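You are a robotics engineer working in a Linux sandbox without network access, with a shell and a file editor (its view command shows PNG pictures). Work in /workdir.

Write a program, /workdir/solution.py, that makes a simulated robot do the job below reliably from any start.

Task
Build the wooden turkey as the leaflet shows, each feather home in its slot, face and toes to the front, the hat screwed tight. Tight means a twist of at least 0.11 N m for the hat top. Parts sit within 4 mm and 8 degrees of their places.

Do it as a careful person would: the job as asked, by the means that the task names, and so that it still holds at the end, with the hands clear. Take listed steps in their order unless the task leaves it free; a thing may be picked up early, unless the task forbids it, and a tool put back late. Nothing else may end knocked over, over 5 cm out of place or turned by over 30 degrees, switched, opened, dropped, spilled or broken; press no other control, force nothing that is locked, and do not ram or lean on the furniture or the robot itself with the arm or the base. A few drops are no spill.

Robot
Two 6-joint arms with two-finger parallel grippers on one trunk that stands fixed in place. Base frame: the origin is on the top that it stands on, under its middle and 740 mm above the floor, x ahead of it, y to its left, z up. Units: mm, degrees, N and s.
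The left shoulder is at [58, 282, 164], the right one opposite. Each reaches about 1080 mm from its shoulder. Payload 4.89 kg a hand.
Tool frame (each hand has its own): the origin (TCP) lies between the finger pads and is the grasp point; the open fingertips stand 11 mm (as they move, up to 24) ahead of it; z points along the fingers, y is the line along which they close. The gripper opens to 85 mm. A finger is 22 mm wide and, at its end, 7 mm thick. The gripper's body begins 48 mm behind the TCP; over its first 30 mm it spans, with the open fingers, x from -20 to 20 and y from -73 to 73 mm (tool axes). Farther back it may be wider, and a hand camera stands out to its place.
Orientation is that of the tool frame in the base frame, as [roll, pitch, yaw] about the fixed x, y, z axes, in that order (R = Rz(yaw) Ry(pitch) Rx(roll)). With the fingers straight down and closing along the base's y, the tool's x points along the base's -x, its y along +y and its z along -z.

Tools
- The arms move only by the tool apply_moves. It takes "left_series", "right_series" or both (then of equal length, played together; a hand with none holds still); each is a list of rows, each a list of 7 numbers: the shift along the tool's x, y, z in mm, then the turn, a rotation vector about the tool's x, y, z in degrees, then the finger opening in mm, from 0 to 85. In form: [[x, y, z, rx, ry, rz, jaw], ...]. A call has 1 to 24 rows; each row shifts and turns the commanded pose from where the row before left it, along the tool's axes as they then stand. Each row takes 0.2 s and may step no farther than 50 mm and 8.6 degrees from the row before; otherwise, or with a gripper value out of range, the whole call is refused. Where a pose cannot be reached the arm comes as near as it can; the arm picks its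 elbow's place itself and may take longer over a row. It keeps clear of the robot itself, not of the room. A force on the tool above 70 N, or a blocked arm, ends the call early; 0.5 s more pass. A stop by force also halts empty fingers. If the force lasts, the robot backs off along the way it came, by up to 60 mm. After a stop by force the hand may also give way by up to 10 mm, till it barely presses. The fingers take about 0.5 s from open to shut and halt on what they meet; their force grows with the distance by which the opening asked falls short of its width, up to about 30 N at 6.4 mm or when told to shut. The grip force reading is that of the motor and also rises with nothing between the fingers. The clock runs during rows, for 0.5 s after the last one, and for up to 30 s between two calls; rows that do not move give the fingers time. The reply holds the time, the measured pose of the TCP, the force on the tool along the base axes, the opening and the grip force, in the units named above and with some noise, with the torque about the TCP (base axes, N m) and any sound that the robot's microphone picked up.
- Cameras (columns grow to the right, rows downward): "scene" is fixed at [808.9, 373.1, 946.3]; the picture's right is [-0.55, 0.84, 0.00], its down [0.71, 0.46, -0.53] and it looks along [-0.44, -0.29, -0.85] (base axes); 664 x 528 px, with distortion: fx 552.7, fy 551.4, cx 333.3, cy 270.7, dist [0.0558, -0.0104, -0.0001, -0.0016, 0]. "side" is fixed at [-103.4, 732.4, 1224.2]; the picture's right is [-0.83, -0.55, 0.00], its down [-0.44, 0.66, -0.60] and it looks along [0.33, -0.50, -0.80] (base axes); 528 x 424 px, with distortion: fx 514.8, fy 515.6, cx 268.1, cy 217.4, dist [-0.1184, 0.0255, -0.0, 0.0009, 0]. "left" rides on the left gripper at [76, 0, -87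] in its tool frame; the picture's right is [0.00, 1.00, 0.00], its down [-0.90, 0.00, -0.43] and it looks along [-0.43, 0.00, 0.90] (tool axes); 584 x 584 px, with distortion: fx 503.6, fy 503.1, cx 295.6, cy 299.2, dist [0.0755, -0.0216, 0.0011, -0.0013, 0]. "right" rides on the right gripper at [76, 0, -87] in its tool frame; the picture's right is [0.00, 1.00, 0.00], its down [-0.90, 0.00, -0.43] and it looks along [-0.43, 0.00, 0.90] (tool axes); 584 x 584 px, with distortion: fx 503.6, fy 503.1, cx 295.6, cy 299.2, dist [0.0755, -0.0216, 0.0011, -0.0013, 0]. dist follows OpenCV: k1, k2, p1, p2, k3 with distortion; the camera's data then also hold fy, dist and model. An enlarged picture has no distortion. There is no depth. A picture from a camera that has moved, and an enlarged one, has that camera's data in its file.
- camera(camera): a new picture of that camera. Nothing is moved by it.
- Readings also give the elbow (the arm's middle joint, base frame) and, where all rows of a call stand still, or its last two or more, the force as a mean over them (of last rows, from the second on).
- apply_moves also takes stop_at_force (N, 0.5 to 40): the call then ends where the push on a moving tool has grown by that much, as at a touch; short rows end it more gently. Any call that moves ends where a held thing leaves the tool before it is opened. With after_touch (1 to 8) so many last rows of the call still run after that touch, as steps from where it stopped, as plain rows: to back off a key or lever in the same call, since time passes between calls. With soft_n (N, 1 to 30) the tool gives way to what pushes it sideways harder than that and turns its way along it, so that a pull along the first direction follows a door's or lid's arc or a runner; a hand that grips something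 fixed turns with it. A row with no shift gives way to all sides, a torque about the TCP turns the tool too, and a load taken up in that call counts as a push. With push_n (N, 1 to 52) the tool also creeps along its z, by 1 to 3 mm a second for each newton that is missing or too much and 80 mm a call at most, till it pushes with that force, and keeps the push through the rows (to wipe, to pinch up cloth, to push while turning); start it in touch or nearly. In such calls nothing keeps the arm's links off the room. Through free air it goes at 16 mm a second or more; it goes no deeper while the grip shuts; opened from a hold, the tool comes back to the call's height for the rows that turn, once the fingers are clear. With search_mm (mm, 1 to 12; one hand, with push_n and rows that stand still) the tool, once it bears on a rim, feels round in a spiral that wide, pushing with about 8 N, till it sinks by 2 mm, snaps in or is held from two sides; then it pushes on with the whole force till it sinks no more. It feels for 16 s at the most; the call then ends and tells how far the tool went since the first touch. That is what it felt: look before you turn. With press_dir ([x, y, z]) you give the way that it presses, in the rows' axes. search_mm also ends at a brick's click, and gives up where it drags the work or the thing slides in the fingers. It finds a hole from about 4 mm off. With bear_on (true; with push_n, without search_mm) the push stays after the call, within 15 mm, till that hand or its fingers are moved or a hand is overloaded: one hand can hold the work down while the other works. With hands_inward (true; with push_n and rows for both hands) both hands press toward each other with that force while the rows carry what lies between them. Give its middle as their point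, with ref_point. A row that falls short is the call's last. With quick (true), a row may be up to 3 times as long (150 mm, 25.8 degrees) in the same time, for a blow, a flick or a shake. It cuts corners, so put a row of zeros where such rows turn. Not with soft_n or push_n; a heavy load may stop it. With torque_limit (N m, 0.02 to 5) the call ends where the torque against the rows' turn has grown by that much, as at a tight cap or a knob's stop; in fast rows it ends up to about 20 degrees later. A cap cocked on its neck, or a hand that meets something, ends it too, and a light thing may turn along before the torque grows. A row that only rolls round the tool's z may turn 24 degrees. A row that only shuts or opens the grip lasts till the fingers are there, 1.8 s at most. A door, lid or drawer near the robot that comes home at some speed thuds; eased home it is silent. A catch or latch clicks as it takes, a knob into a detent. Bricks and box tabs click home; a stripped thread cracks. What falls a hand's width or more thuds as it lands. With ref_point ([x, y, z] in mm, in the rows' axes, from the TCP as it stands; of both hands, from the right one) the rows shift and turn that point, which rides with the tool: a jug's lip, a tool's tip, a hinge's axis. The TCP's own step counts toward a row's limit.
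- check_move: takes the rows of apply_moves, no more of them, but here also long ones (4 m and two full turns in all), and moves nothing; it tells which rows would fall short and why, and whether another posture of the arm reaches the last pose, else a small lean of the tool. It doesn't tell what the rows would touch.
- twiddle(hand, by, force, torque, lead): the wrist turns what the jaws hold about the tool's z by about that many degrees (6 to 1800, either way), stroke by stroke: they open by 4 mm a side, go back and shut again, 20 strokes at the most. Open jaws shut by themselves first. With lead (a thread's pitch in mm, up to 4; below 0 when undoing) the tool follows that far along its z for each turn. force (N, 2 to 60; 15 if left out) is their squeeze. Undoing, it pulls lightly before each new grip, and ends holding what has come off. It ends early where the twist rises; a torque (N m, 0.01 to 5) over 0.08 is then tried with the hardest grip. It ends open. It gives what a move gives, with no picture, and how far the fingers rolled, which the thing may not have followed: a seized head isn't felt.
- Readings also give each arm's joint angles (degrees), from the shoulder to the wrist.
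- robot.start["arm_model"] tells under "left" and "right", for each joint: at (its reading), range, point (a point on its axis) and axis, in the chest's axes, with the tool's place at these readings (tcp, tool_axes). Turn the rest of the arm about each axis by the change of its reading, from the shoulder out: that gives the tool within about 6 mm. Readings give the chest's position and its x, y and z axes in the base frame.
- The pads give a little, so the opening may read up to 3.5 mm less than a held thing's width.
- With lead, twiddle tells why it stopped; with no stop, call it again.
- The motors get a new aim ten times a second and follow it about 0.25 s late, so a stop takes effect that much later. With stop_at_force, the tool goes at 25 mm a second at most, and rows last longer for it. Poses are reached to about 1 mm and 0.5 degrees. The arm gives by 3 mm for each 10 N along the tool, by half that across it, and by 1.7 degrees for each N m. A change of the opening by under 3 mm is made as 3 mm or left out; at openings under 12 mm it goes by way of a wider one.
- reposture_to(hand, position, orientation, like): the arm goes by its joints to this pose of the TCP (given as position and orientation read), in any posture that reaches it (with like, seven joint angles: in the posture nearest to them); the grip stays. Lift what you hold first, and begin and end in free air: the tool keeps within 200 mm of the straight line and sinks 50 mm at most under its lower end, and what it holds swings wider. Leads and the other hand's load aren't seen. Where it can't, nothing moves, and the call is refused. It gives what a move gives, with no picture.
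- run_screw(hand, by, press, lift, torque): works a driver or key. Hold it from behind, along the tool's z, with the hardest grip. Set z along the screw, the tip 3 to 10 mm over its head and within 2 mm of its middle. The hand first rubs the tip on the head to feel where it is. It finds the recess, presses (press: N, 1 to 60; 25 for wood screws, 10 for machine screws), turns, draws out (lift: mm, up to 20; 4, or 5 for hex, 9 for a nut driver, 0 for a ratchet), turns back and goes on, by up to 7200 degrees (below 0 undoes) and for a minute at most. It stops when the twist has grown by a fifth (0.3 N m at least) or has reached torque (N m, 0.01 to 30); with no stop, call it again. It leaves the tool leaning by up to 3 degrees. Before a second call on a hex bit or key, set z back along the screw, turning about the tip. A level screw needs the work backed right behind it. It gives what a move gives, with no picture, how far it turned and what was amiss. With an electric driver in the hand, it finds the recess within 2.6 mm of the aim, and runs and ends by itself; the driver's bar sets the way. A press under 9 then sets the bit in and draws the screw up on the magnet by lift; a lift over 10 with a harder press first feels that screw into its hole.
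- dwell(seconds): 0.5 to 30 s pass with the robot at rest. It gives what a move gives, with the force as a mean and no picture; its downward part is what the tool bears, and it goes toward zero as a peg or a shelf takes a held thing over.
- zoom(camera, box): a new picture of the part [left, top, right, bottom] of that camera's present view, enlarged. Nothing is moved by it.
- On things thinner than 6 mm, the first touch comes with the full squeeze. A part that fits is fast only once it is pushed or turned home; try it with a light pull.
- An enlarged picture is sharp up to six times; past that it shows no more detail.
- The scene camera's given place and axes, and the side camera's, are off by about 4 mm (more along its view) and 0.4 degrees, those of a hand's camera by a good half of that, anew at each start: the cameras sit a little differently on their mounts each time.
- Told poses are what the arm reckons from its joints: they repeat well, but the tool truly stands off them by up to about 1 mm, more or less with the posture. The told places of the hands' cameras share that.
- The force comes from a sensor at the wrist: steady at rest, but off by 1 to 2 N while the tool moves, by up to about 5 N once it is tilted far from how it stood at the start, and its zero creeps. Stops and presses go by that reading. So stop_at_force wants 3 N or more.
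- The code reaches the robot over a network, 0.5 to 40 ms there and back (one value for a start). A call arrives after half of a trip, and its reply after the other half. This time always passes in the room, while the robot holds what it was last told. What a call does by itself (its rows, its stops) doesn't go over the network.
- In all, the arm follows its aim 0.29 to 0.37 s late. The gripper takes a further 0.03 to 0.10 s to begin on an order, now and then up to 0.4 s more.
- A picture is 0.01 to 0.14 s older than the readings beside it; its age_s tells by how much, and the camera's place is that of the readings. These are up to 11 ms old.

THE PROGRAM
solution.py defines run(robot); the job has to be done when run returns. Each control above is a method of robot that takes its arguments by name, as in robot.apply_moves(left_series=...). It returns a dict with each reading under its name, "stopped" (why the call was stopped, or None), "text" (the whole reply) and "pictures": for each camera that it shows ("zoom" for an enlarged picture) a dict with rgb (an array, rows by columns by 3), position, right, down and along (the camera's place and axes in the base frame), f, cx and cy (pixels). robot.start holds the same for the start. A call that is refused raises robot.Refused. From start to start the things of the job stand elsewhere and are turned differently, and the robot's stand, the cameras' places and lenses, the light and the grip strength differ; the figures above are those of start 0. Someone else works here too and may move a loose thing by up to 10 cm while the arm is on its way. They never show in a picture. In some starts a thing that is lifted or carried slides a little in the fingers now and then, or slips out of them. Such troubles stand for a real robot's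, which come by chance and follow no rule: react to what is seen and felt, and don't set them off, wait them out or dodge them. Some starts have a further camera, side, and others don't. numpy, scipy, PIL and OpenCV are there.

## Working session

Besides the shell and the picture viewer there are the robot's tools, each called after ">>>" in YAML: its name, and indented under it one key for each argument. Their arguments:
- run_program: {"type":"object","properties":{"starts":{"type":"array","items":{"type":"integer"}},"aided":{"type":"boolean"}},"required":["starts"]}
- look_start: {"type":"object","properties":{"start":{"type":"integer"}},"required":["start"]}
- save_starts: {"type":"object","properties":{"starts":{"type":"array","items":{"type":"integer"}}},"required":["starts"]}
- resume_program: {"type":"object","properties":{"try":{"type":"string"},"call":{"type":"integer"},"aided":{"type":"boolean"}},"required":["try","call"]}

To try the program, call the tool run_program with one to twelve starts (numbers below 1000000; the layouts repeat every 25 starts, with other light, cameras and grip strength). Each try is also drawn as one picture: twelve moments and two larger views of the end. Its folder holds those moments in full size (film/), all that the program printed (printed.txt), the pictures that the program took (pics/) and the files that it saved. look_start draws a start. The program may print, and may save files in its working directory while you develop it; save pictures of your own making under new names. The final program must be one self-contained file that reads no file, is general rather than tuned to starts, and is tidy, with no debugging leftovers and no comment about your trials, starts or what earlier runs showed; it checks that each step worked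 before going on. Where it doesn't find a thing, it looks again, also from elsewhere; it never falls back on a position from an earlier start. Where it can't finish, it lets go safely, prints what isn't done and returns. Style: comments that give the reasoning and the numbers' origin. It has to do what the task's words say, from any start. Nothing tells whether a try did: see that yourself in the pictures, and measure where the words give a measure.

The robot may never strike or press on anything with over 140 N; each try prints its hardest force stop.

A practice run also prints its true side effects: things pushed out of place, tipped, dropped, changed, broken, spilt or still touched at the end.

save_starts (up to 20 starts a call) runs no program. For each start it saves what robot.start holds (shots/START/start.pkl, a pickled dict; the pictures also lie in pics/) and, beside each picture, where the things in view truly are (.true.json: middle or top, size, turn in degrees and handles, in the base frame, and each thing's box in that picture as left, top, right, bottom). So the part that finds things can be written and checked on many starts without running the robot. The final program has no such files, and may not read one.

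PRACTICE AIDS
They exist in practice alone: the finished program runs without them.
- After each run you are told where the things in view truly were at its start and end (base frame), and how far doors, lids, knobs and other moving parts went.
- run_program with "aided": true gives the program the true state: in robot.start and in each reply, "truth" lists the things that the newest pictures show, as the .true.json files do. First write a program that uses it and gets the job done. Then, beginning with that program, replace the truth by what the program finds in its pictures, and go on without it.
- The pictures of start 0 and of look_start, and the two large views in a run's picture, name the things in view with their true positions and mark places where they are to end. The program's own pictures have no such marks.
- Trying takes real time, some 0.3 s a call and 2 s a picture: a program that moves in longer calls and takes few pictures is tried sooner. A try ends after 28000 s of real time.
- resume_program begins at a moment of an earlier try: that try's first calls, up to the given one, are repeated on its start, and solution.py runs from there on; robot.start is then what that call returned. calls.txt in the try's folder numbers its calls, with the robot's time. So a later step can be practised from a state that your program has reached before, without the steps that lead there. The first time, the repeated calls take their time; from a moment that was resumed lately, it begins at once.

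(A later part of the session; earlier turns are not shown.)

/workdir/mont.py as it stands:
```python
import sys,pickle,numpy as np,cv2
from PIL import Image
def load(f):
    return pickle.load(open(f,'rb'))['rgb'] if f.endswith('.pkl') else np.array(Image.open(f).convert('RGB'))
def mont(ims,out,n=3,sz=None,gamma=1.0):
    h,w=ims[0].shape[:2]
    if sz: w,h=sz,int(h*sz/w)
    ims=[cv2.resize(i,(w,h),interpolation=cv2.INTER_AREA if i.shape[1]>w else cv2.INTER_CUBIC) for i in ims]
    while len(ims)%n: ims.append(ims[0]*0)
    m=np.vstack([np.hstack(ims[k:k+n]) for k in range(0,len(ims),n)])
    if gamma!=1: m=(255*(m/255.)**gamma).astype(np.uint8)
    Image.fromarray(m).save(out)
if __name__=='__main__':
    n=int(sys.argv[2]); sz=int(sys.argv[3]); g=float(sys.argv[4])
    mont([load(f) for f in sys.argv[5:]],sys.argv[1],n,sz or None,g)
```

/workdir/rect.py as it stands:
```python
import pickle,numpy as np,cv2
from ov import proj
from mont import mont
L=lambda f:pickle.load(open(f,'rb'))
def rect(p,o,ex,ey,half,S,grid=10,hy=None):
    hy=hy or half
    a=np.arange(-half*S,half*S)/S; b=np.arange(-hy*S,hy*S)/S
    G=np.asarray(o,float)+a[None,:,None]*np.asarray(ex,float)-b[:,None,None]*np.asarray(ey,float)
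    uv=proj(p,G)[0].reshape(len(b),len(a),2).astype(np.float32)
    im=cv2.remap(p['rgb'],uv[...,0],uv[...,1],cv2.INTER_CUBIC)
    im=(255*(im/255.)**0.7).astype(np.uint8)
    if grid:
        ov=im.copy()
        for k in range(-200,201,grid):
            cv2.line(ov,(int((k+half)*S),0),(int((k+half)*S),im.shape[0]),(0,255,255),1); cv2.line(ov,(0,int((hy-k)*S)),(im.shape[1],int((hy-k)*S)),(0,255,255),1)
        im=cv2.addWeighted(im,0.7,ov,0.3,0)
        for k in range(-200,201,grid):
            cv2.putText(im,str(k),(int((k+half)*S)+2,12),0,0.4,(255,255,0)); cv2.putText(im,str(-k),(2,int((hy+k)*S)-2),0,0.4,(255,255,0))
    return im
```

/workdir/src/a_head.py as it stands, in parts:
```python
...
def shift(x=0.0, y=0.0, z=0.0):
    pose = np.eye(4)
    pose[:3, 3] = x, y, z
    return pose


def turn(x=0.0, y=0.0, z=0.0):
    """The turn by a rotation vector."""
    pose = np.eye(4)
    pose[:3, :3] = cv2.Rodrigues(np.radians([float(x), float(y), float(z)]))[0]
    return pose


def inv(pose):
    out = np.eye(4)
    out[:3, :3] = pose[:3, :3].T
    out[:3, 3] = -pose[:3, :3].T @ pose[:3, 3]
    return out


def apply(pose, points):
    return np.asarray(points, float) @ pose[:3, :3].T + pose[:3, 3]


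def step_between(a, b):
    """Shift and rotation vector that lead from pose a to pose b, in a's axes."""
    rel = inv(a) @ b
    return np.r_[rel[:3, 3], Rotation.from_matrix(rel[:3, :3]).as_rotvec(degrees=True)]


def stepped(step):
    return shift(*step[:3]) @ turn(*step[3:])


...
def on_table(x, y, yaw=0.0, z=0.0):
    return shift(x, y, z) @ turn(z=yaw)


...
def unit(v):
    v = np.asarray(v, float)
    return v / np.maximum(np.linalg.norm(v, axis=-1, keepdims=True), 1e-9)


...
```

View /workdir/v/a.png

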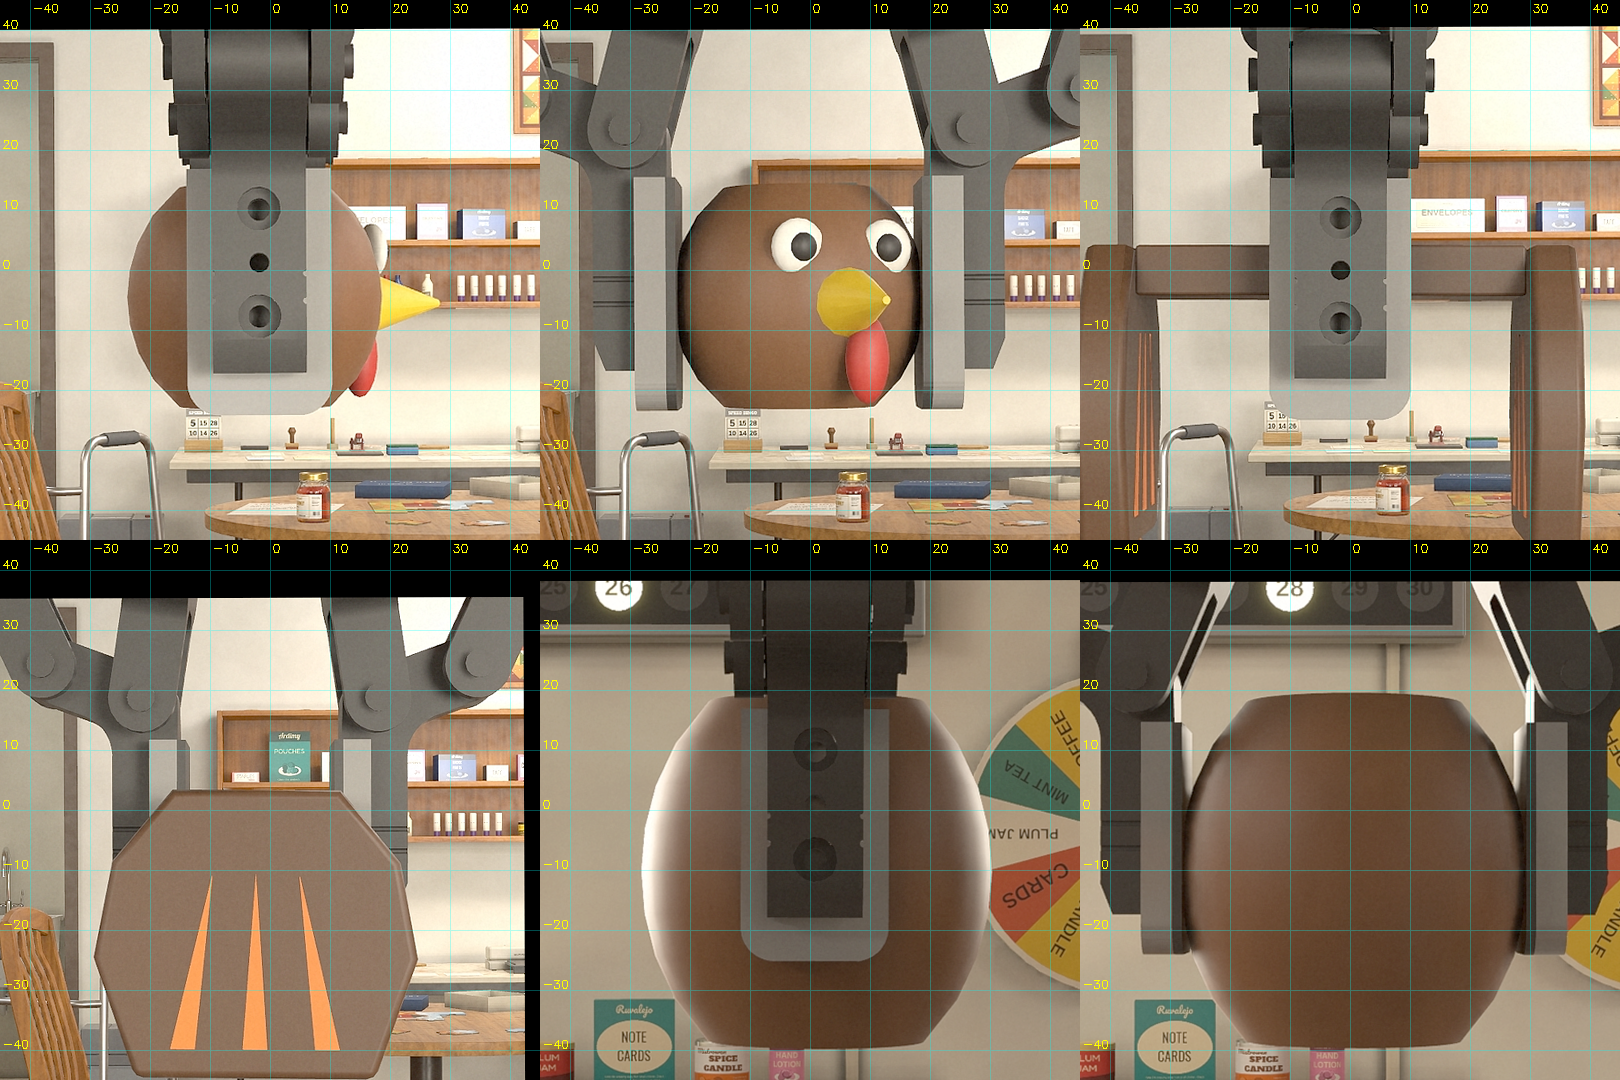

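View /workdir/v/b.png

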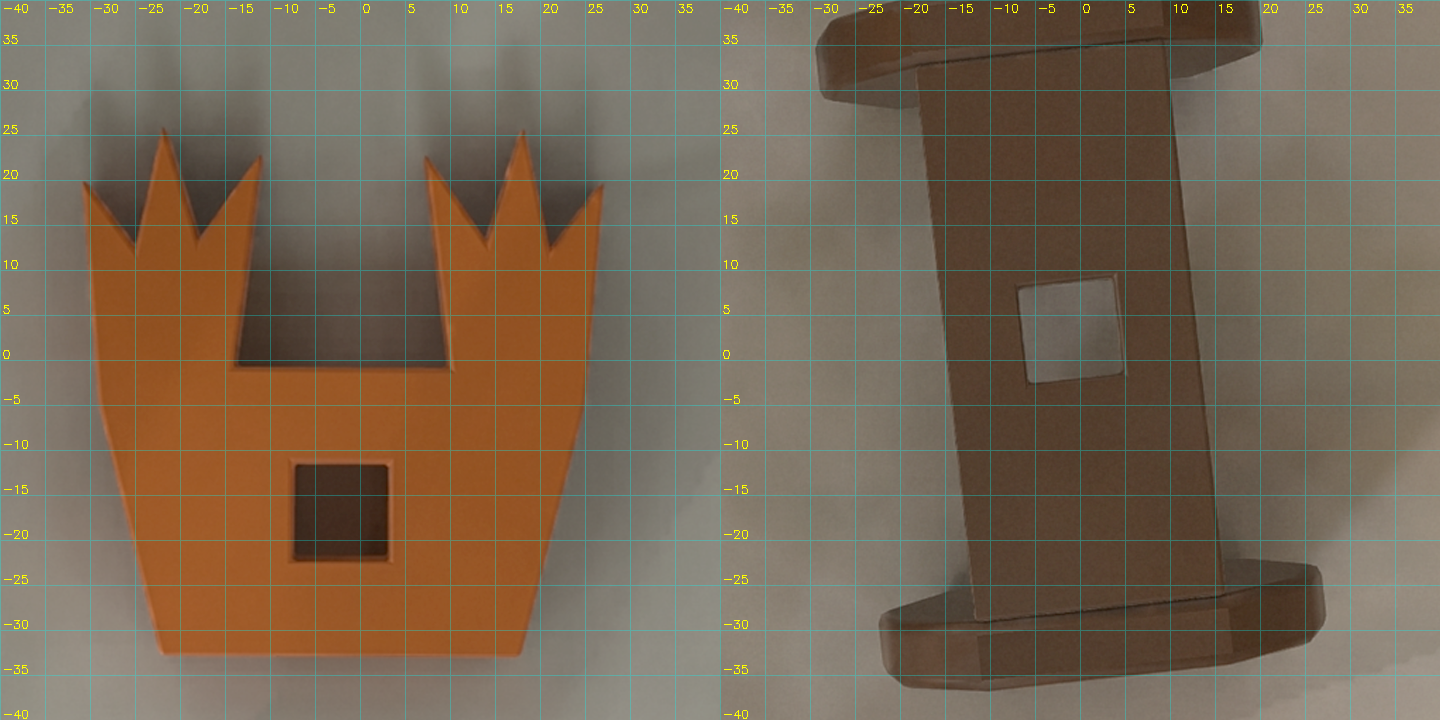

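```bash
cd /workdir && python3 - <<'E'
from rect import *
np.set_printoptions(precision=5,suppress=True)
for f in ['runs/005_start3/st3.pkl','runs/005_start3/post3.pkl','runs/010_start5/head_held.pkl']:
    p=L(f); print({k:(v if k not in('rgb','reading','truth') else 0) for k,v in p.items()})
s=L('shots/3/start.pkl'); print(s.keys()); print({k:v for k,v in s['pictures']['left'].items() if k!='rgb'})
E
cat runs/005_start3/calls.txt | sed -n 14,24p; cat shots/3/pics/*scene*.true.json | head -c 1500
```

```text
{'position': array([229.2, 193.9, 314.6]), 'right': array([1.    , 0.0008, 0.001 ]), 'down': array([ 0.0001, -0.8191,  0.5738]), 'along': array([ 0.0013, -0.5738, -0.8191]), 'f': 503.6, 'cx': 295.6, 'cy': 299.2, 'fy': 503.1, 'dist': array([ 0.0755, -0.0216,  0.0011, -0.0013,  0.    ]), 'model': 'radial', 'age_s': 0.022, 'rgb': 0, 'reading': 0, 'tcp': {'left': ([229.7, 103.0, 242.3], [-180.0, 9.5, 90.0]), 'right': ([653.3, -281.5, 272.0], [-180.0, 0.0, 180.0])}, 'cam': 'left'}
{'position': array([229.2, 193.9, 314.6]), 'right': array([1.    , 0.0008, 0.001 ]), 'down': array([ 0.0001, -0.8191,  0.5738]), 'along': array([ 0.0013, -0.5738, -0.8191]), 'f': 2301.1, 'cx': 1065.9, 'cy': -156.2, 'age_s': 0.039, 'rgb': 0, 'reading': 0, 'tcp': {'left': ([229.7, 103.0, 242.3], [-180.0, 9.5, 90.0]), 'right': ([653.3, -281.5, 272.0], [-180.0, 0.0, 180.0])}, 'cam': 'left'}
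{'position': array([303.1,  60.1, 486.3]), 'right': array([-0.0021,  1.    ,  0.0002]), 'down': array([0.9011, 0.0019, 0.4337]), 'along': array([ 0.4337,  0.001 , -0.9011]), 'f': 503.6, 'cx': 295.6, 'cy': 299.2, 'fy': 503.1, 'dist': array([ 0.0755, -0.0216,  0.0011, -0.0013,  0.    ]), 'model': 'radial', 'age_s': 0.031, 'rgb': 0, 'cam': 'left', 'reading': 0, 'tool': {'left': array([[ -1.     ,  -0.     ,   0.00175, 380.9    ],
       [  0.     ,   1.     ,   0.00175,  60.9    ],
       [ -0.00175,   0.00175,  -1.     , 400.2    ],
       [  0.     ,   0.     ,   0.     ,   1.     ]]), 'right': array([[  -1.     ,   -0.00175,   -0.00175,  419.7    ],
       [  -0.00175,    1.     ,   -0.     , -379.6    ],
       [   0.00175,   -0.     ,   -1.     ,  450.1    ],
       [   0.     ,    0.     ,    0.     ,    1.     ]])}, 'truth': 0}
dict_keys(['stopped', 'text', 'time', 'left_position', 'left_orientation', 'left_contact_force', 'left_torque', 'left_grip_width', 'left_gripper_force', 'left_joint angles', 'left_elbow', 'right_position', 'right_orientation', 'right_contact_force', 'right_torque', 'right_grip_width', 'right_gripper_force', 'right_joint angles', 'right_elbow', 'chest position', 'chest axes', 'head pan, tilt', 'pictures', 'arm_model'])
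{'position': array([458.4, 165.5, 380.2]), 'right': array([-0.0006,  1.    , -0.0012]), 'down': array([0.9021, 0.001 , 0.4316]), 'along': array([ 0.4316, -0.0008, -0.9021]), 'f': 503.6, 'cx': 295.6, 'cy': 299.2, 'fy': 503.1, 'dist': array([ 0.0755, -0.0216,  0.0011, -0.0013,  0.    ]), 'model': 'radial', 'age_s': 0.031}
14 15.1 s apply_moves
15 16.6 s apply_moves
16 17.7 s dwell
17 17.8 s camera
18 17.8 s zoom
19 17.8 s zoom
20 17.8 s zoom
21 19.6 s apply_moves
22 20.7 s dwell
23 20.7 s camera
24 20.7 s zoom
{"time_s": 0.0, "things": [{"name": "turkey stand", "centre": [190.0, 20.0, 81.0], "size": [220.0, 180.0, 163.0], "yaw": -90.0, "tilt": 0, "foot_top_z": [0.0, 163.0], "box": [280, 267, 371, 344]}, {"name": "red feather", "centre": [275.0, 169.0, 75.0], "size": [37.0, 8.0, 135.0], "yaw": -88.0, "tilt": 0, "foot_top_z": [7.0, 142.0], "box": [254, 252, 271, 276]}, {"name": "orange feather", "centre": [271.0, 337.0, 75.0], "size": [37.0, 8.0, 135.0], "yaw": -88.0, "tilt": 0, "foot_top_z": [7.0, 142.0], "box": [180, 254, 205, 278]}, {"name": "yellow feather", "centre": [337.0, 255.0, 75.0], "size": [37.0, 8.0, 135.0], "yaw": -88.0, "tilt": 0, "foot_top_z": [7.0, 142.0], "box": [220, 229, 240, 253]}, {"name": "green feather", "centre": [274.0, 225.0, 75.0], "size": [37.0, 8.0, 135.0], "yaw": -88.0, "tilt": 0, "foot_top_z": [7.0, 142.0], "box": [229, 253, 249, 277]}, {"name": "yellow feather", "centre": [338.0, 199.0, 75.0], "size": [37.0, 8.0, 135.0], "yaw": -88.0, "tilt": 0, "foot_top_z": [7.0, 142.0], "box": [244, 229, 261, 253]}, {"name": "orange feather", "centre": [272.0, 281.0, 75.0], "size": [37.0, 8.0, 135.0], "yaw": -88.0, "tilt": 0, "foot_top_z": [7.0, 142.0], "box": [205, 253, 227, 277]}, {"name": "red feather", "centre": [336.0, 311.0, 75.0], "size": [37.0, 8.0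, 135.0], "yaw": -88.0, "tilt": 0, "foot_top_z": [7.0, 142.0], "box": [196, 229, 219, 255]}, {"name": "purple feather", "centre": [328.0, -201.0, 51.0], "size": [29.0, 8.0, 88.0], "yaw": -89.0, "tilt": 0, "foot_to
```

```bash
cd /workdir && python3 - <<'E'
from rect import *
from scipy.spatial.transform import Rotation as R
p=L('runs/006_start3/long_facez.pkl'); print(p['tcp'],p['position'],p['along'],p['cam'])
h='left' if p['cam']=='right' else 'right'
o=np.array(p['tcp'][h][0]); M=R.from_euler('xyz',p['tcp'][h][1],degrees=True).as_matrix()
S=10
im=rect(p,o+M[:,2]*62,M[:,0],-M[:,2],25,S,0,75)
r=(im[...,0].astype(int)-im[...,1]>85)&(im[...,1]<130)
rows=[]
for v in range(0,1500,25):
    xs=np.nonzero(r[v])[0]
    if len(xs)>20: rows.append((round(v/S-75+62,1),round((xs.max()-xs.min()+1)/S,1),round((xs.max()+xs.min())/2/S-25,1)))
print([(float(a),float(b)) for a,b,c in rows])
for s in range(13):
    q=L(f'shots/{s}/start.pkl'); print(s,[(k,v['f'],v['rgb'].shape[0]) for k,v in q['pictures'].items()])
E
```

```text
{'left': ([300.3, 99.9, 399.7], [180.0, -0.1, 179.7]), 'right': ([300.2, -116.0, 410.3], [180.0, 59.5, -90.1])} [ 299.  -230.7  390. ] [ 0.0013  0.996  -0.0885] right
[(27.0, 35.5), (29.5, 36.3), (32.0, 35.9), (34.5, 35.6), (37.0, 35.1), (39.5, 34.8), (42.0, 34.8), (44.5, 34.3), (47.0, 33.9), (49.5, 33.1), (52.0, 32.4), (54.5, 31.7), (57.0, 30.5), (59.5, 29.6), (62.0, 28.6), (64.5, 27.9), (67.0, 26.6), (69.5, 25.9), (72.0, 24.8), (74.5, 23.8), (77.0, 23.1), (79.5, 21.7), (82.0, 20.5), (84.5, 19.5), (87.0, 18.1), (89.5, 16.8), (92.0, 15.7), (94.5, 14.4), (97.0, 13.2), (99.5, 12.0), (102.0, 10.8), (104.5, 9.7), (107.0, 9.6), (109.5, 9.6), (112.0, 9.5), (114.5, 9.6), (117.0, 9.6), (119.5, 9.6), (122.0, 9.4), (124.5, 9.6), (127.0, 9.5), (129.5, 9.5), (132.0, 9.5), (134.5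, 7.2)]
0 [('scene', 552.7, 528), ('right', 503.6, 584), ('left', 503.6, 584), ('side', 514.8, 424)]
1 [('scene', 520.4, 528), ('right', 503.6, 584), ('left', 503.6, 584), ('side', 514.8, 424)]
2 [('scene', 539.1, 528), ('right', 503.6, 584), ('left', 503.6, 584), ('side', 398.1, 424)]
3 [('scene', 344.6, 528), ('right', 503.6, 584), ('left', 503.6, 584), ('side', 443.2, 424)]
4 [('scene', 346.6, 528), ('right', 503.6, 584), ('left', 503.6, 584), ('side', 335.5, 424)]
5 [('scene', 713.6, 528), ('right', 503.6, 584), ('left', 503.6, 584), ('side', 423.8, 424)]
6 [('scene', 309.4, 528), ('right', 503.6, 584), ('left', 503.6, 584), ('side', 514.8, 424)]
7 [('scene', 685.1, 528), ('right', 503.6, 584), ('left', 503.6, 584), ('side', 392.8, 424)]
8 [('scene', 519.3, 528), ('right', 503.6, 584), ('left', 503.6, 584), ('side', 397.2, 424)]
9 [('scene', 713.6, 528), ('right', 503.6, 584), ('left', 503.6, 584), ('side', 514.8, 424)]
10 [('scene', 713.6, 528), ('right', 503.6, 584), ('left', 503.6, 584), ('side', 471.1, 424)]
11 [('scene', 646.5, 528), ('right', 503.6, 584), ('left', 503.6, 584), ('side', 340.7, 424)]
12 [('scene', 288.4, 528), ('right', 503.6, 584), ('left', 503.6, 584), ('side', 433.6, 424)]
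```

```bash
cd /workdir && cat > src/c_shapes.py <<'E'


# ---------------------------------------------------------------- shapes

class Shape:
    """A rigid thing as convex solids, with sample points along all edges that a camera may see.

    marks are closed lines that lie on a face (rims of holes), each with that face's normal."""

    def __init__(self, solids, marks=(), pitch=2.0):
        hulls = [ConvexHull(np.asarray(solid, float)) for solid in solids]
        self.corners = [hull.points[hull.vertices] for hull in hulls]
        self.planes = [np.unique(hull.equations.round(5), axis=0) for hull in hulls]
        everything = np.vstack(self.corners)
        self.low, self.high = everything.min(0), everything.max(0)
        self.middle = (self.low + self.high) / 2
        self.radius = np.linalg.norm(everything - self.middle, axis=1).max()
        samples = []
        for index, hull in enumerate(hulls):
            rows = np.vstack([self.along(*edge, pitch) for edge in self.hull_edges(hull)])
            for planes in self.planes[:index] + self.planes[index + 1:]:  # seams are no edges
                rows = rows[(rows[:, :3] @ planes[:, :3].T + planes[:, 3]).max(1) > 0.3]
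            samples.append(rows)
        for loop, normal in marks:
            samples += [self.along(a, b, normal, normal, min(pitch, 1.5))
                        for a, b in zip(loop, np.roll(loop, -1, 0))]
        samples = np.vstack(samples)
        self.points, self.tangents, self.normal_a, self.normal_b = np.split(samples[:, :12], 4, 1)
        self.length = samples[:, 12]
        bend = np.sum(self.normal_a * self.normal_b, 1)
        self.is_mark, self.is_crease = bend > 0.999999, bend < 0.8

    @staticmethod
    def hull_edges(hull):
        normals = hull.equations[:, :3]
        for face, (corners, neighbours) in enumerate(zip(hull.simplices, hull.neighbors)):
            for k, neighbour in enumerate(neighbours):
                if neighbour > face and normals[face] @ normals[neighbour] < 0.9999:
                    a, b = hull.points[np.delete(corners, k)]
                    yield a, b, normals[face], normals[neighbour]

    @staticmethod
    def along(a, b, normal_a, normal_b, pitch):
        length = np.linalg.norm(b - a)
        count = max(1, round(length / pitch))
        points = a + np.outer((np.arange(count) + 0.5) / count, b - a)
        return np.c_[points, np.tile(np.r_[(b - a) / length, normal_a, normal_b, length / count], (count, 1))]

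    def hides(self, eye, points):
        """Which of the points lie behind this shape as seen from eye (both in its frame)."""
        rays = points - eye
        reach = np.linalg.norm(rays, axis=1)
        rays = rays / reach[:, None]
        toward = self.middle - eye
        near = np.flatnonzero((toward @ toward - (rays @ toward) ** 2 < self.radius ** 2))
        hidden = np.zeros(len(points), bool)
        for planes in self.planes if len(near) else ():
            slope = rays[near] @ planes[:, :3].T
            # The solids are shrunk a little, so that they do not hide their own outline.
            cut = -(planes[:, :3] @ eye + planes[:, 3] + 0.15) / np.where(abs(slope) < 1e-9, 1e-9, slope)
            enter = np.where(slope < 0, cut, 0).max(1)
            leave = np.where(slope >= 0, cut, np.inf).min(1)
            hidden[near] |= enter < np.minimum(leave, reach[near])
        return hidden


def block(x, y, z):
    """The corners of a box, given its ranges."""
    return np.array([(a, b, c) for a in x for b in y for c in z], float)


def slab(outline, axis, faces):
    """A flat outline, drawn out along one axis between two faces."""
    return np.vstack([np.insert(np.asarray(outline, float), axis, face, 1) for face in faces])


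def ring(radius, z, count=36):
    angles = np.arange(count) * 2 * np.pi / count
    return np.c_[radius * np.cos(angles), radius * np.sin(angles), np.full(count, z)]


def lathed(profile, count=36):
    return np.vstack([ring(radius, z, count) for radius, z in profile])


def barrel(radius, end_radius, height):
    """The profile of an ellipsoid with flat ends."""
    return [(math.sqrt(radius ** 2 - (radius ** 2 - end_radius ** 2) * t * t), (t + 1) * height / 2)
            for t in (-1, -0.82, -0.6, -0.33, 0, 0.33, 0.6, 0.82, 1)]


def opening(pose, x, y):
    """The rim of an x by y hole in the face that pose's z stands on."""
    return apply(pose, np.array([(-x, -y, 0), (x, -y, 0), (x, y, 0), (-x, y, 0)]) / 2), pose[:3, 2]


def mirrored(half):
    """A whole outline from its half at x > 0."""
    return [(sign * x, y) for x, y in half for sign in (-1, 1)]
E
cat > src/e_vision.py <<'E'


# ---------------------------------------------------------------- pictures

class View:
    """A picture without distortion and the pose of its camera (x right, y down, z ahead)."""

    def __init__(self, picture):
        self.rgb = np.asarray(picture["rgb"], np.uint8)
        self.f, self.centre = picture["f"], np.array([picture["cx"], picture["cy"]])
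        if picture.get("dist") is not None:
            seen, flat = (np.array([[self.f, 0, self.centre[0]], [0, fy, self.centre[1]], [0, 0, 1]])
                          for fy in (picture.get("fy", self.f), self.f))
            self.rgb = cv2.undistort(self.rgb, seen, np.array(picture["dist"], float), None, flat)
        self.size = np.array(self.rgb.shape[1::-1])
        # Logarithms make contrast independent of the light; the 16 keeps down grain in the dark.
        self.log = cv2.GaussianBlur(np.log(self.rgb + np.float32(16)), (0, 0), 0.7)
        self.pose = shift(*picture["position"])
        axes = np.c_[picture["right"], picture["down"], picture["along"]]
        self.pose[:3, :3] = Rotation.from_matrix(axes).as_matrix()
        self.screens = []  # (shape, pose) of what is known to stand in front of things

    def project(self, points):
        local = apply(inv(self.pose), points)
        return self.f * local[..., :2] / np.maximum(local[..., 2:], 1) + self.centre

    def rays(self, pixels):
        flat = (np.asarray(pixels, float) - self.centre) / self.f
        return np.concatenate([flat, np.ones_like(flat[..., :1])], -1) @ self.pose[:3, :3].T

    def sees(self, points, screens=()):
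        pixels = self.project(points)
        seen = np.all((pixels > 3) & (pixels < self.size - 4), 1)
        for shape, pose in [*self.screens, *screens]:
            if seen.any():
                back = inv(pose)
                seen[seen] = ~shape.hides(apply(back, self.pose[:3, 3]), apply(back, points[seen]))
        return seen

    def sample(self, image, pixels):
        pixels = pixels.astype(np.float32)
        flat = pixels.reshape(len(pixels), -1, 2)
        out = cv2.remap(image, flat[..., 0], flat[..., 1], cv2.INTER_LINEAR, borderMode=cv2.BORDER_REPLICATE)
        return out.reshape(pixels.shape[:-1] + image.shape[2:])


@dataclass
class Trace:
    """Edge samples of a shape in one view, and the edges that the picture has across each."""
    view: View
    points: np.ndarray  # in the shape's frame
    across: np.ndarray  # unit normals in the picture
    weight: np.ndarray
    scale: np.ndarray  # pixels for each mm
    found: np.ndarray = None  # (samples, 4): places of the picture's edges along across
    strength: np.ndarray = None  # their contrast, from 0 to 1


def visible_edges(view, shape, pose, screens=(), most=400):
    """The outline, creases and marks of a shape that the view shows at this pose."""
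    eye = apply(inv(pose), view.pose[:3, 3])
    toward = unit(eye - shape.points)
    facing_a, facing_b = np.sum(toward * shape.normal_a, 1), np.sum(toward * shape.normal_b, 1)
    outline = facing_a * facing_b < 0
    inner = (shape.is_crease | shape.is_mark) & (np.minimum(facing_a, facing_b) > 0.2)
    chosen = np.flatnonzero(outline | inner)
    chosen = chosen[view.sees(apply(pose, shape.points[chosen]), [(shape, pose), *screens])]
    chosen = chosen[np.linspace(0, len(chosen) - 1, min(most, len(chosen))).astype(int)]
    points = apply(pose, shape.points[chosen])
    run = view.project(points + shape.tangents[chosen] @ pose[:3, :3].T) - view.project(points)
    scale = view.f / apply(inv(view.pose), points)[:, 2]
    # Creases often have next to no contrast; edges seen end-on count for little.
    weight = np.where(outline | shape.is_mark, 1.0, 0.3)[chosen] * np.minimum(
        shape.length[chosen] * np.linalg.norm(run, axis=1) / scale, 1.0)
    return Trace(view, shape.points[chosen], unit(run[:, ::-1] * [1, -1]), weight, scale)


def find_edges(trace, pose, reach):
    """Looks across each sample, reach mm to either side, for the four clearest edges."""
    view, across = trace.view, trace.across
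    pixels = view.project(apply(pose, trace.points))
    half = int(np.clip(reach * np.median(trace.scale), 4, 60))
    line = pixels[:, None] + np.arange(-half - 2, half + 3)[:, None] * across[:, None]
    sideways = (across[:, ::-1] * [1, -1])[:, None]
    profile = sum(view.sample(view.log, line + k * sideways) for k in (-1.5, 0, 1.5)) / 3
    slope = np.linalg.norm(profile[:, 2:] - profile[:, :-2], axis=2)
    before, here, after = slope[:, :-2], slope[:, 1:-1], slope[:, 2:]
    peaks = np.where((here >= before) & (here > after), here, 0)
    place = np.arange(-half, half + 1) + (before - after) / 2 / np.minimum(before + after - 2 * here, -1e-6)
    best = np.argsort(-peaks, 1)[:, :4]
    peaks = np.take_along_axis(peaks, best, 1)
    trace.found = np.take_along_axis(place, best, 1) + np.sum(pixels * across, 1)[:, None]
    trace.strength = peaks ** 2 / (peaks ** 2 + 0.12 ** 2)  # grain gives about 0.04


def pull(trace, pose, blur):
    """How far (mm) the picture's edges lie off the samples, how surely, and the derivatives.

    Edges within about blur mm attract. The derivatives are by a step of the shape in its own
    axes and by a step of the camera in its own."""
    view = trace.view
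    relative = inv(view.pose) @ pose
    local = apply(relative, trace.points)
    pixels = view.f * local[:, :2] / local[:, 2:] + view.centre
    miss = (trace.found - np.sum(pixels * trace.across, 1)[:, None]) / trace.scale[:, None]
    spread = np.maximum(blur, 0.8 / trace.scale)[:, None]
    likely = trace.strength * np.exp(-0.5 * np.minimum((miss / spread) ** 2, 50))
    total = likely.sum(1) + 1e-9
    normal = np.c_[trace.across, -np.sum(trace.across * local[:, :2], 1) / local[:, 2]]
    own = normal @ relative[:3, :3]
    by_shape = np.c_[own, np.radians(np.cross(trace.points, own))]
    by_camera = -np.c_[normal, np.radians(np.cross(local, normal))]
    return np.sum(likely * miss, 1) / total, likely.max(1), by_shape, by_camera


@dataclass
class Fit:
    pose: np.ndarray
    match: float  # the share of the expected edges that the pictures have
    count: float  # how many edge samples that is reckoned from


def fit_pose(shape, pose, views, doubt, screens=(), reach=4.0, finest=0.25):
    """Moves a shape until its edges lie on those of the pictures.

    doubt is how far the given pose may be wrong: mm along and degrees about its own axes."""
    first, stiffness = pose, np.diag(1 / np.square(doubt))
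    match = count = 0.0
    for reach in np.geomspace(reach, max(3 * finest, 0.6), 3):
        traces = [visible_edges(view, shape, pose, screens) for view in views]
        traces = [trace for trace in traces if len(trace.points) > 5]
        if not traces:
            return Fit(first, 0.0, 0.0)
        for trace in traces:
            find_edges(trace, pose, 1.5 * reach)
        for blur in np.geomspace(reach * 0.7, reach / 3, 4):
            matrix, vector = stiffness.copy(), stiffness @ step_between(pose, first)
            match = count = 0.0
            for trace in traces:
                miss, sure, slopes, _ = pull(trace, pose, blur)
                weight = trace.weight * sure / (sure + 0.15) * sure / np.maximum(blur, 0.8 / trace.scale) ** 2
                matrix += slopes.T @ (weight[:, None] * slopes)
                vector += slopes.T @ (weight * miss)
                match, count = match + trace.weight @ sure, count + trace.weight.sum()
            pose = pose @ stepped(np.linalg.solve(matrix, vector))
    return Fit(pose, match / count, count)
E
cat > dv.py <<'E'
import pickle,glob,sys,os
from mont import mont
def L(f): return pickle.load(open(f,'rb'))
def use(*names):
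    g={'__name__':'sol'}
    import types; m=types.ModuleType('sol'); sys.modules['sol']=m
    for n in names:
        for f in sorted(glob.glob(f'/workdir/src/{n}_*.py')): exec(compile(open(f).read(),f,'exec'),m.__dict__)
    return m
def draw(m,view,items,S=1,screens=()):
    import cv2,numpy as np
    im=cv2.resize(view.rgb,None,fx=S,fy=S,interpolation=cv2.INTER_CUBIC)
    im=(255*(im/255.)**0.75).astype(np.uint8)
    for shape,pose in items:
        t=m.visible_edges(view,shape,pose,screens,3000)
        for u in view.project(m.apply(pose,t.points)): cv2.circle(im,tuple(np.round(((u+0.5)*S-0.5)*16).astype(int)),14,(0,255,0),-1,cv2.LINE_AA,4)
    return im
E
cat > t4.py <<'E'
from dv import *
m=use('a','b','c','e'); globals().update({k:v for k,v in vars(m).items() if not k.startswith('__')})
np.set_printoptions(precision=2,suppress=True,linewidth=160)
import time
def stand(h=20,R=70,zc=20,y0=12,y1=78,yb=62.5,yf=27,yp=-43,zp=142,zs=163,sx=10.6,sy=8.6):
    arc=[(R*math.sin(a),zc+R*math.cos(a)) for a in np.radians(np.linspace(-90,90,37))]
    slots=[shift(0,y,zc)@turn(y=a)@shift(z=R-0.2) for y,A in((yb,range(-54,55,18)),(yf,range(-45,46,18))) for a in A]
    return Shape([block((-110,110),(-90,90),(0,h)),slab(arc,1,(y0,y1)),block((-5,5),(yp-5,yp+5),(h,zp)),lathed([(3,zp),(3,zs-1),(2,zs)],12)+[0,yp,0]],[opening(s,sx,sy) for s in slots],3.)
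views=[View(L(f)) for f in sorted(glob.glob('runs/005_start3/*.pkl'))]
names=sorted(glob.glob('runs/005_start3/*.pkl'))
if __name__=='__main__':
  t=time.time(); S=stand(); print(time.time()-t,len(S.points))
  P=on_table(190,20,-90)
  ims=[]
  for n,v in zip(names,views):
    if 'post' in n: continue
    t=time.time(); f=fit_pose(S,P,[v],[5,5,3,.5,.5,3],reach=6); print(n[-9:],step_between(P,f.pose),round(f.match,2),round(f.count),round(time.time()-t,2))
    if n[-7:-4] in('st1','st3','st6','ub1','ub5','ub6'): ims.append(draw(m,v,[(S,f.pose)]))
  mont(ims,'v/a.png',3)
E
python3 t4.py
```

```text
0.011434078216552734 2108
/hub0.pkl [ 0.95 -0.91 -1.81 -0.63 -0.1   0.02] 0.63 378 0.01
/hub1.pkl [ 0.5  -0.14 -1.54 -0.8  -0.06  0.03] 0.64 366 0.01
/hub2.pkl [-0.42 -0.82 -1.9  -0.92 -0.17  0.06] 0.62 378 0.01
/hub3.pkl [ 0.2  -0.84 -2.58 -0.71  0.43 -0.56] 0.5 375 0.01
/hub4.pkl [ 0.36 -1.21 -4.98  0.23  0.35 -0.22] 0.47 348 0.01
/hub5.pkl [-0.07  0.19 -3.52 -0.65 -0.4   0.72] 0.53 377 0.01
/hub6.pkl [ 0.6   1.22 -1.43  0.1   0.51  0.39] 0.57 354 0.01
slot0.pkl [ 0.84 -0.32 -1.19 -0.17 -0.04  0.08] 0.8 156 0.01
slot2.pkl [-0.47  0.13 -1.32 -0.15 -0.1   0.09] 0.84 148 0.01
3/st0.pkl [ 1.07 -0.01 -5.95  0.06 -0.06  0.05] 0.64 375 0.01
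3/st1.pkl [ 0.7   3.38 -4.67  0.5  -0.1   0.06] 0.6 376 0.01
3/st2.pkl [-0.57  0.32 -5.59 -0.08 -0.16  0.08] 0.62 376 0.01
3/st3.pkl [ 1.18  0.04 -4.23  0.1   0.17 -0.52] 0.54 349 0.01
3/st4.pkl [ 0.39 -1.42 -5.51  0.33  0.29 -0.16] 0.61 344 0.01
3/st5.pkl [-1.69  1.1  -5.79  0.35 -0.1   0.27] 0.53 353 0.01
3/st6.pkl [ 3.35  2.9  -4.92  0.09  0.4   0.16] 0.61 338 0.01
```

View /workdir/v/a.png

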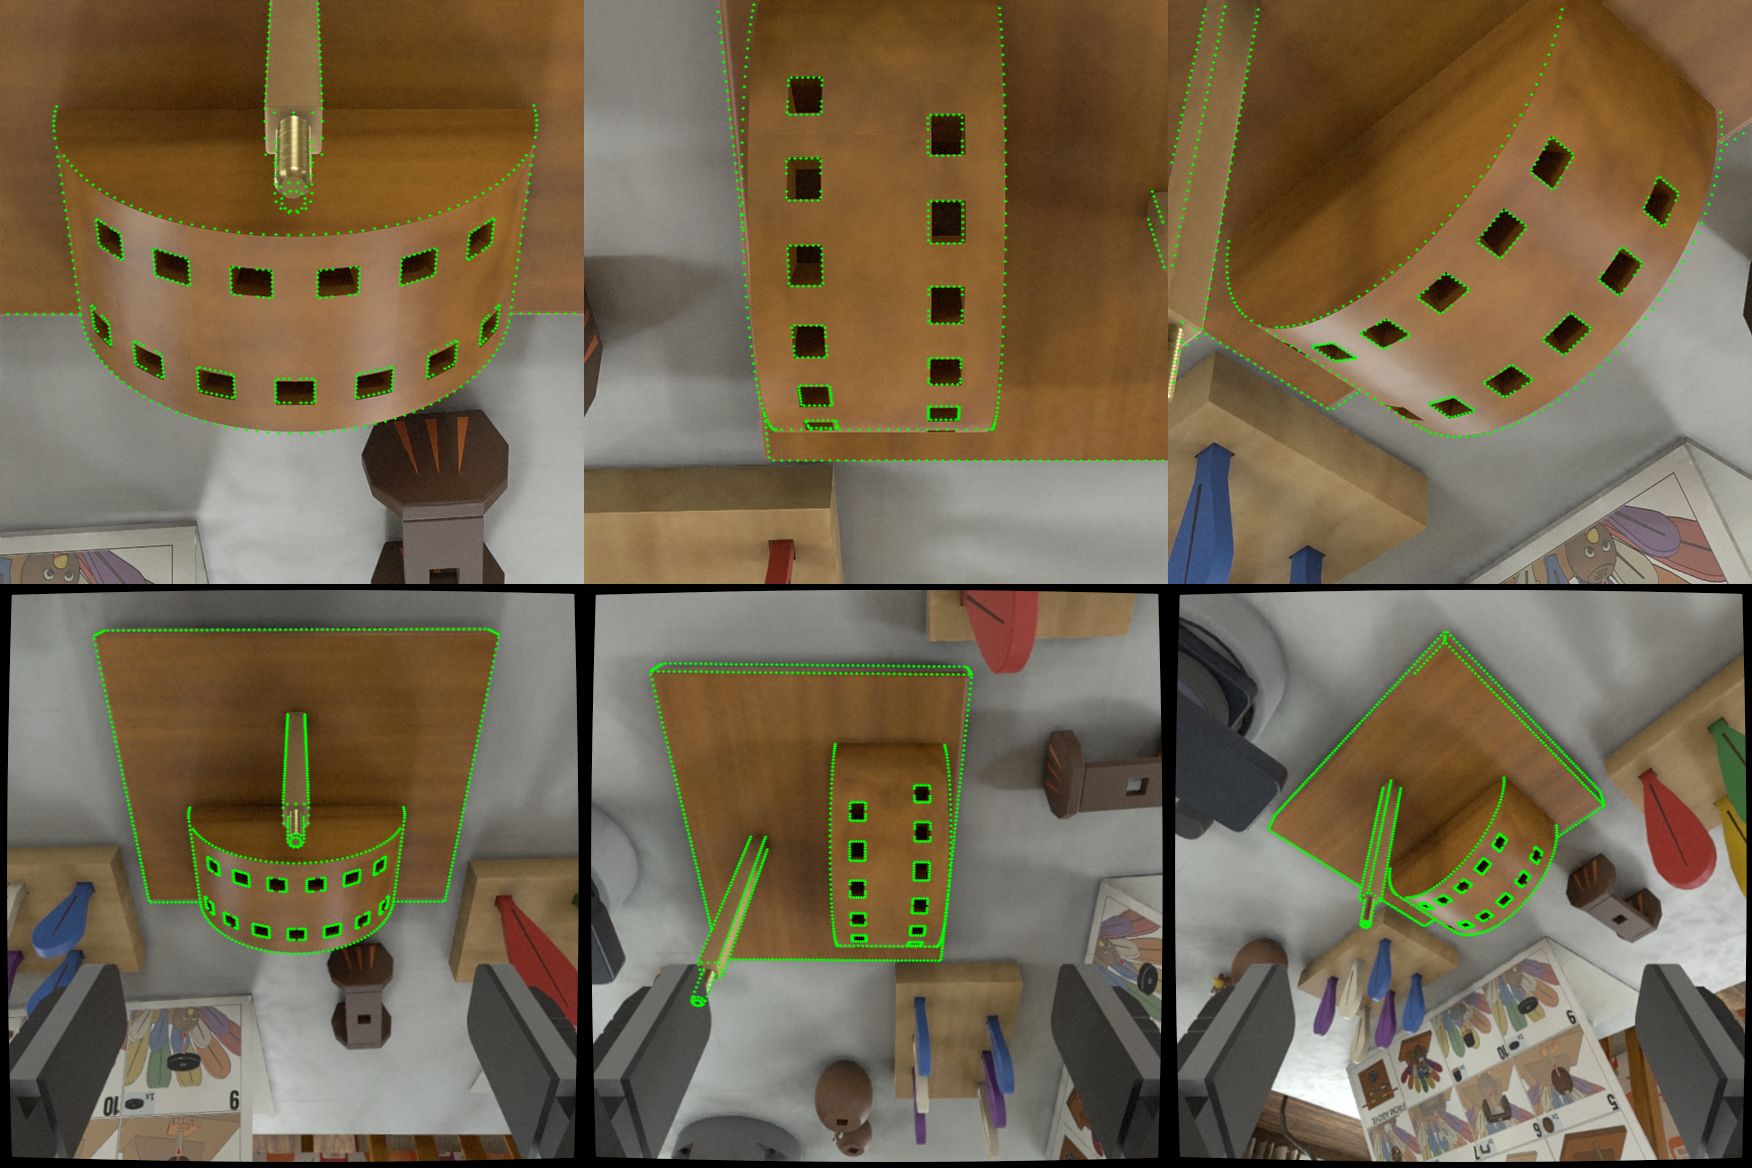

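```bash
cd /workdir && cat > dims.py <<'E'
from dv import *
m=use('a','b','c','e'); globals().update({k:v for k,v in vars(m).items() if not k.startswith('__')})
from scipy.spatial import cKDTree
np.set_printoptions(precision=2,suppress=True,linewidth=160)
def solve(make,P0,views,par,doubt=(5,5,.3,.1,.1,3),cam=(3,3,3,.4,.4,.4),per=(.2,.2,.2,.03,.03,.03),free=None,blurs=(2,1.5,1,.7,.5,.4,.3,.25,.2,.2),screens=()):
    """joint: pose, camera, per-view jitter, dims"""
    par=dict(par); free=free or list(par); P=P0.copy(); C=np.eye(4); J=[np.eye(4) for v in views]
    for v in views:
        if not hasattr(v,'told'): v.told=v.pose.copy()
    n=12+len(free)+6*len(views)
    for blur in blurs:
        S=make(**par); Sd=[make(**{**par,k:par[k]+0.05}) for k in free]; trees=[cKDTree(np.c_[s.points,3*np.abs(s.tangents)]) for s in Sd]
        A=np.zeros((n,n)); b=np.zeros(n)
        st=np.r_[1/np.square(doubt),1/np.square(cam),np.full(len(free),1/25.),np.tile(1/np.square(per),len(views))]
        A[np.diag_indices(n)]=st
        b[:]=st*np.r_[step_between(P,P0),step_between(C,np.eye(4)),np.zeros(len(free)),np.concatenate([step_between(j,np.eye(4)) for j in J])]
        ms=[]; t0=cKDTree(S.points)
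        for i,v in enumerate(views):
            v.pose=v.told@C@J[i]
            t=visible_edges(v,S,P,screens,1000)
            if len(t.points)<5: continue
            find_edges(t,P,3*blur); miss,sure,bs,bc=pull(t,P,blur)
            w=t.weight*sure*sure/(sure+.15)/np.maximum(blur,.8/t.scale)**2
            M=np.zeros((len(w),n)); M[:,:6]=bs; M[:,6:12]=bc; M[:,n-6*(len(views)-i):][:,:6]=bc
            tg=S.tangents[t0.query(t.points)[1]]
            for k,(s,tr) in enumerate(zip(Sd,trees)):
                d=s.points[tr.query(np.c_[t.points,3*np.abs(tg)])[1]]-t.points; d-=tg*np.sum(d*tg,1)[:,None]
                M[:,12+k]=np.clip(np.sum(d*bs[:,:3],1)/0.05,-2,2)
            A+=M.T@(w[:,None]*M); b+=M.T@(w*miss); ms.append(t.weight@sure/t.weight.sum())
        x=np.linalg.solve(A,b); P=P@stepped(x[:6]); C=C@stepped(x[6:12])
        for k,nm in enumerate(free): par[nm]+=x[12+k]
        for i in range(len(views)): J[i]=J[i]@stepped(x[n-6*(len(views)-i):][:6])
    for i,v in enumerate(views): v.pose=v.told@C@J[i]
    print({k:round(float(v),2) for k,v in par.items()}); print('pose',step_between(P0,P),'cam',step_between(np.eye(4),C),'match',np.array(ms))
    return par,P,C,J
E
cat > t4.py <<'E'
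from dims import *
def stand(h=20,R=70,zc=20,y0=12,y1=78,yb=62.5,yf=27,yp=-43,zp=142,zs=163,sx=10.6,sy=8.6,da=18,pw=5,sr=3,bx=110,by=90):
    arc=[(R*math.sin(a),zc+R*math.cos(a)) for a in np.radians(np.linspace(-90,90,37))]
    slots=[shift(0,y,zc)@turn(y=a*da/18)@shift(z=R-0.2) for y,A in((yb,range(-54,55,18)),(yf,range(-45,46,18))) for a in A]
    return Shape([block((-bx,bx),(-by,by),(0,h)),slab(arc,1,(y0,y1)),block((-pw,pw),(yp-pw,yp+pw),(h,zp)),lathed([(sr,zp),(sr,zs-1),(sr-1,zs)],12)+[0,yp,0]],[opening(s,sx,sy) for s in slots],3.)
names=[n for n in sorted(glob.glob('runs/005_start3/*.pkl')) if n[-9:-4] not in('post3','post5','post4')]
views=[View(L(f)) for f in names]
par,P,C,J=solve(stand,on_table(190,20,-90),views,dict(h=14,R=70,zc=18,y0=12,y1=77,yb=62.5,yf=27,yp=-43,zp=140,zs=161,sx=10.6,sy=8.6,da=18,pw=5,sr=3,bx=110,by=90),blurs=(2,2,1.5,1.5,1,1,.7,.7,.5,.5,.4,.3,.25,.2,.2))
S=stand(**par)
mont([draw(m,v,[(S,P)]) for n,v in zip(names,views) if n[-7:-4] in('ub1','ub5','ub6','st1','st6')][:6],'v/a.png',3)
print(np.array([step_between(np.eye(4),j) for j in J]))
E
python3 t4.py
```

```text
{'h': 19.81, 'R': 69.72, 'zc': 20.85, 'y0': 13.5, 'y1': 77.24, 'yb': 63.31, 'yf': 27.5, 'yp': -42.26, 'zp': 142.43, 'zs': 162.61, 'sx': 10.28, 'sy': 8.26, 'da': 18.0, 'pw': 4.92, 'sr': 2.87, 'bx': 108.45, 'by': 88.04}
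pose [ 0.23  0.14 -0.47  0.1   0.    0.09] cam [ 0.05  1.52 -1.26  0.12  0.07 -0.01] match [0.89 0.86 0.88 0.87 0.79 0.88 0.82 0.84 0.89 0.83 0.74 0.89 0.89 0.84 0.81 0.81 0.75 0.79 0.77 0.73]
[[ 0.12 -0.15 -0.11 -0.01  0.01  0.  ]
 [-0.21 -0.06  0.06  0.01 -0.    0.  ]
 [-0.07  0.   -0.2   0.01  0.01  0.  ]
 [ 0.06  0.11  0.29  0.02  0.01  0.01]
 [-0.04 -0.09 -0.19 -0.03 -0.   -0.01]
 [-0.01  0.24 -0.05 -0.01 -0.02 -0.02]
 [-0.05 -0.08  0.49  0.02 -0.02  0.01]
 [ 0.1  -0.14 -0.   -0.    0.    0.01]
 [-0.21 -0.06  0.13  0.01 -0.02  0.  ]
 [-0.14  0.   -0.01  0.01 -0.    0.  ]
 [-0.06 -0.09 -0.02  0.03 -0.01  0.02]
 [ 0.08 -0.08 -0.06  0.01  0.01 -0.  ]
 [-0.06 -0.04 -0.1   0.   -0.01 -0.  ]
 [ 0.21  0.07  0.11  0.01  0.02  0.01]
 [-0.01  0.02  0.09  0.01 -0.02 -0.01]
 [ 0.1   0.07  0.08 -0.01 -0.   -0.  ]
 [ 0.16  0.17 -0.04  0.01  0.01  0.01]
 [-0.05 -0.12  0.02 -0.07  0.04 -0.01]
 [ 0.01  0.25 -0.28 -0.03  0.   -0.03]
 [ 0.03 -0.02 -0.23  0.01 -0.01  0.01]]
```

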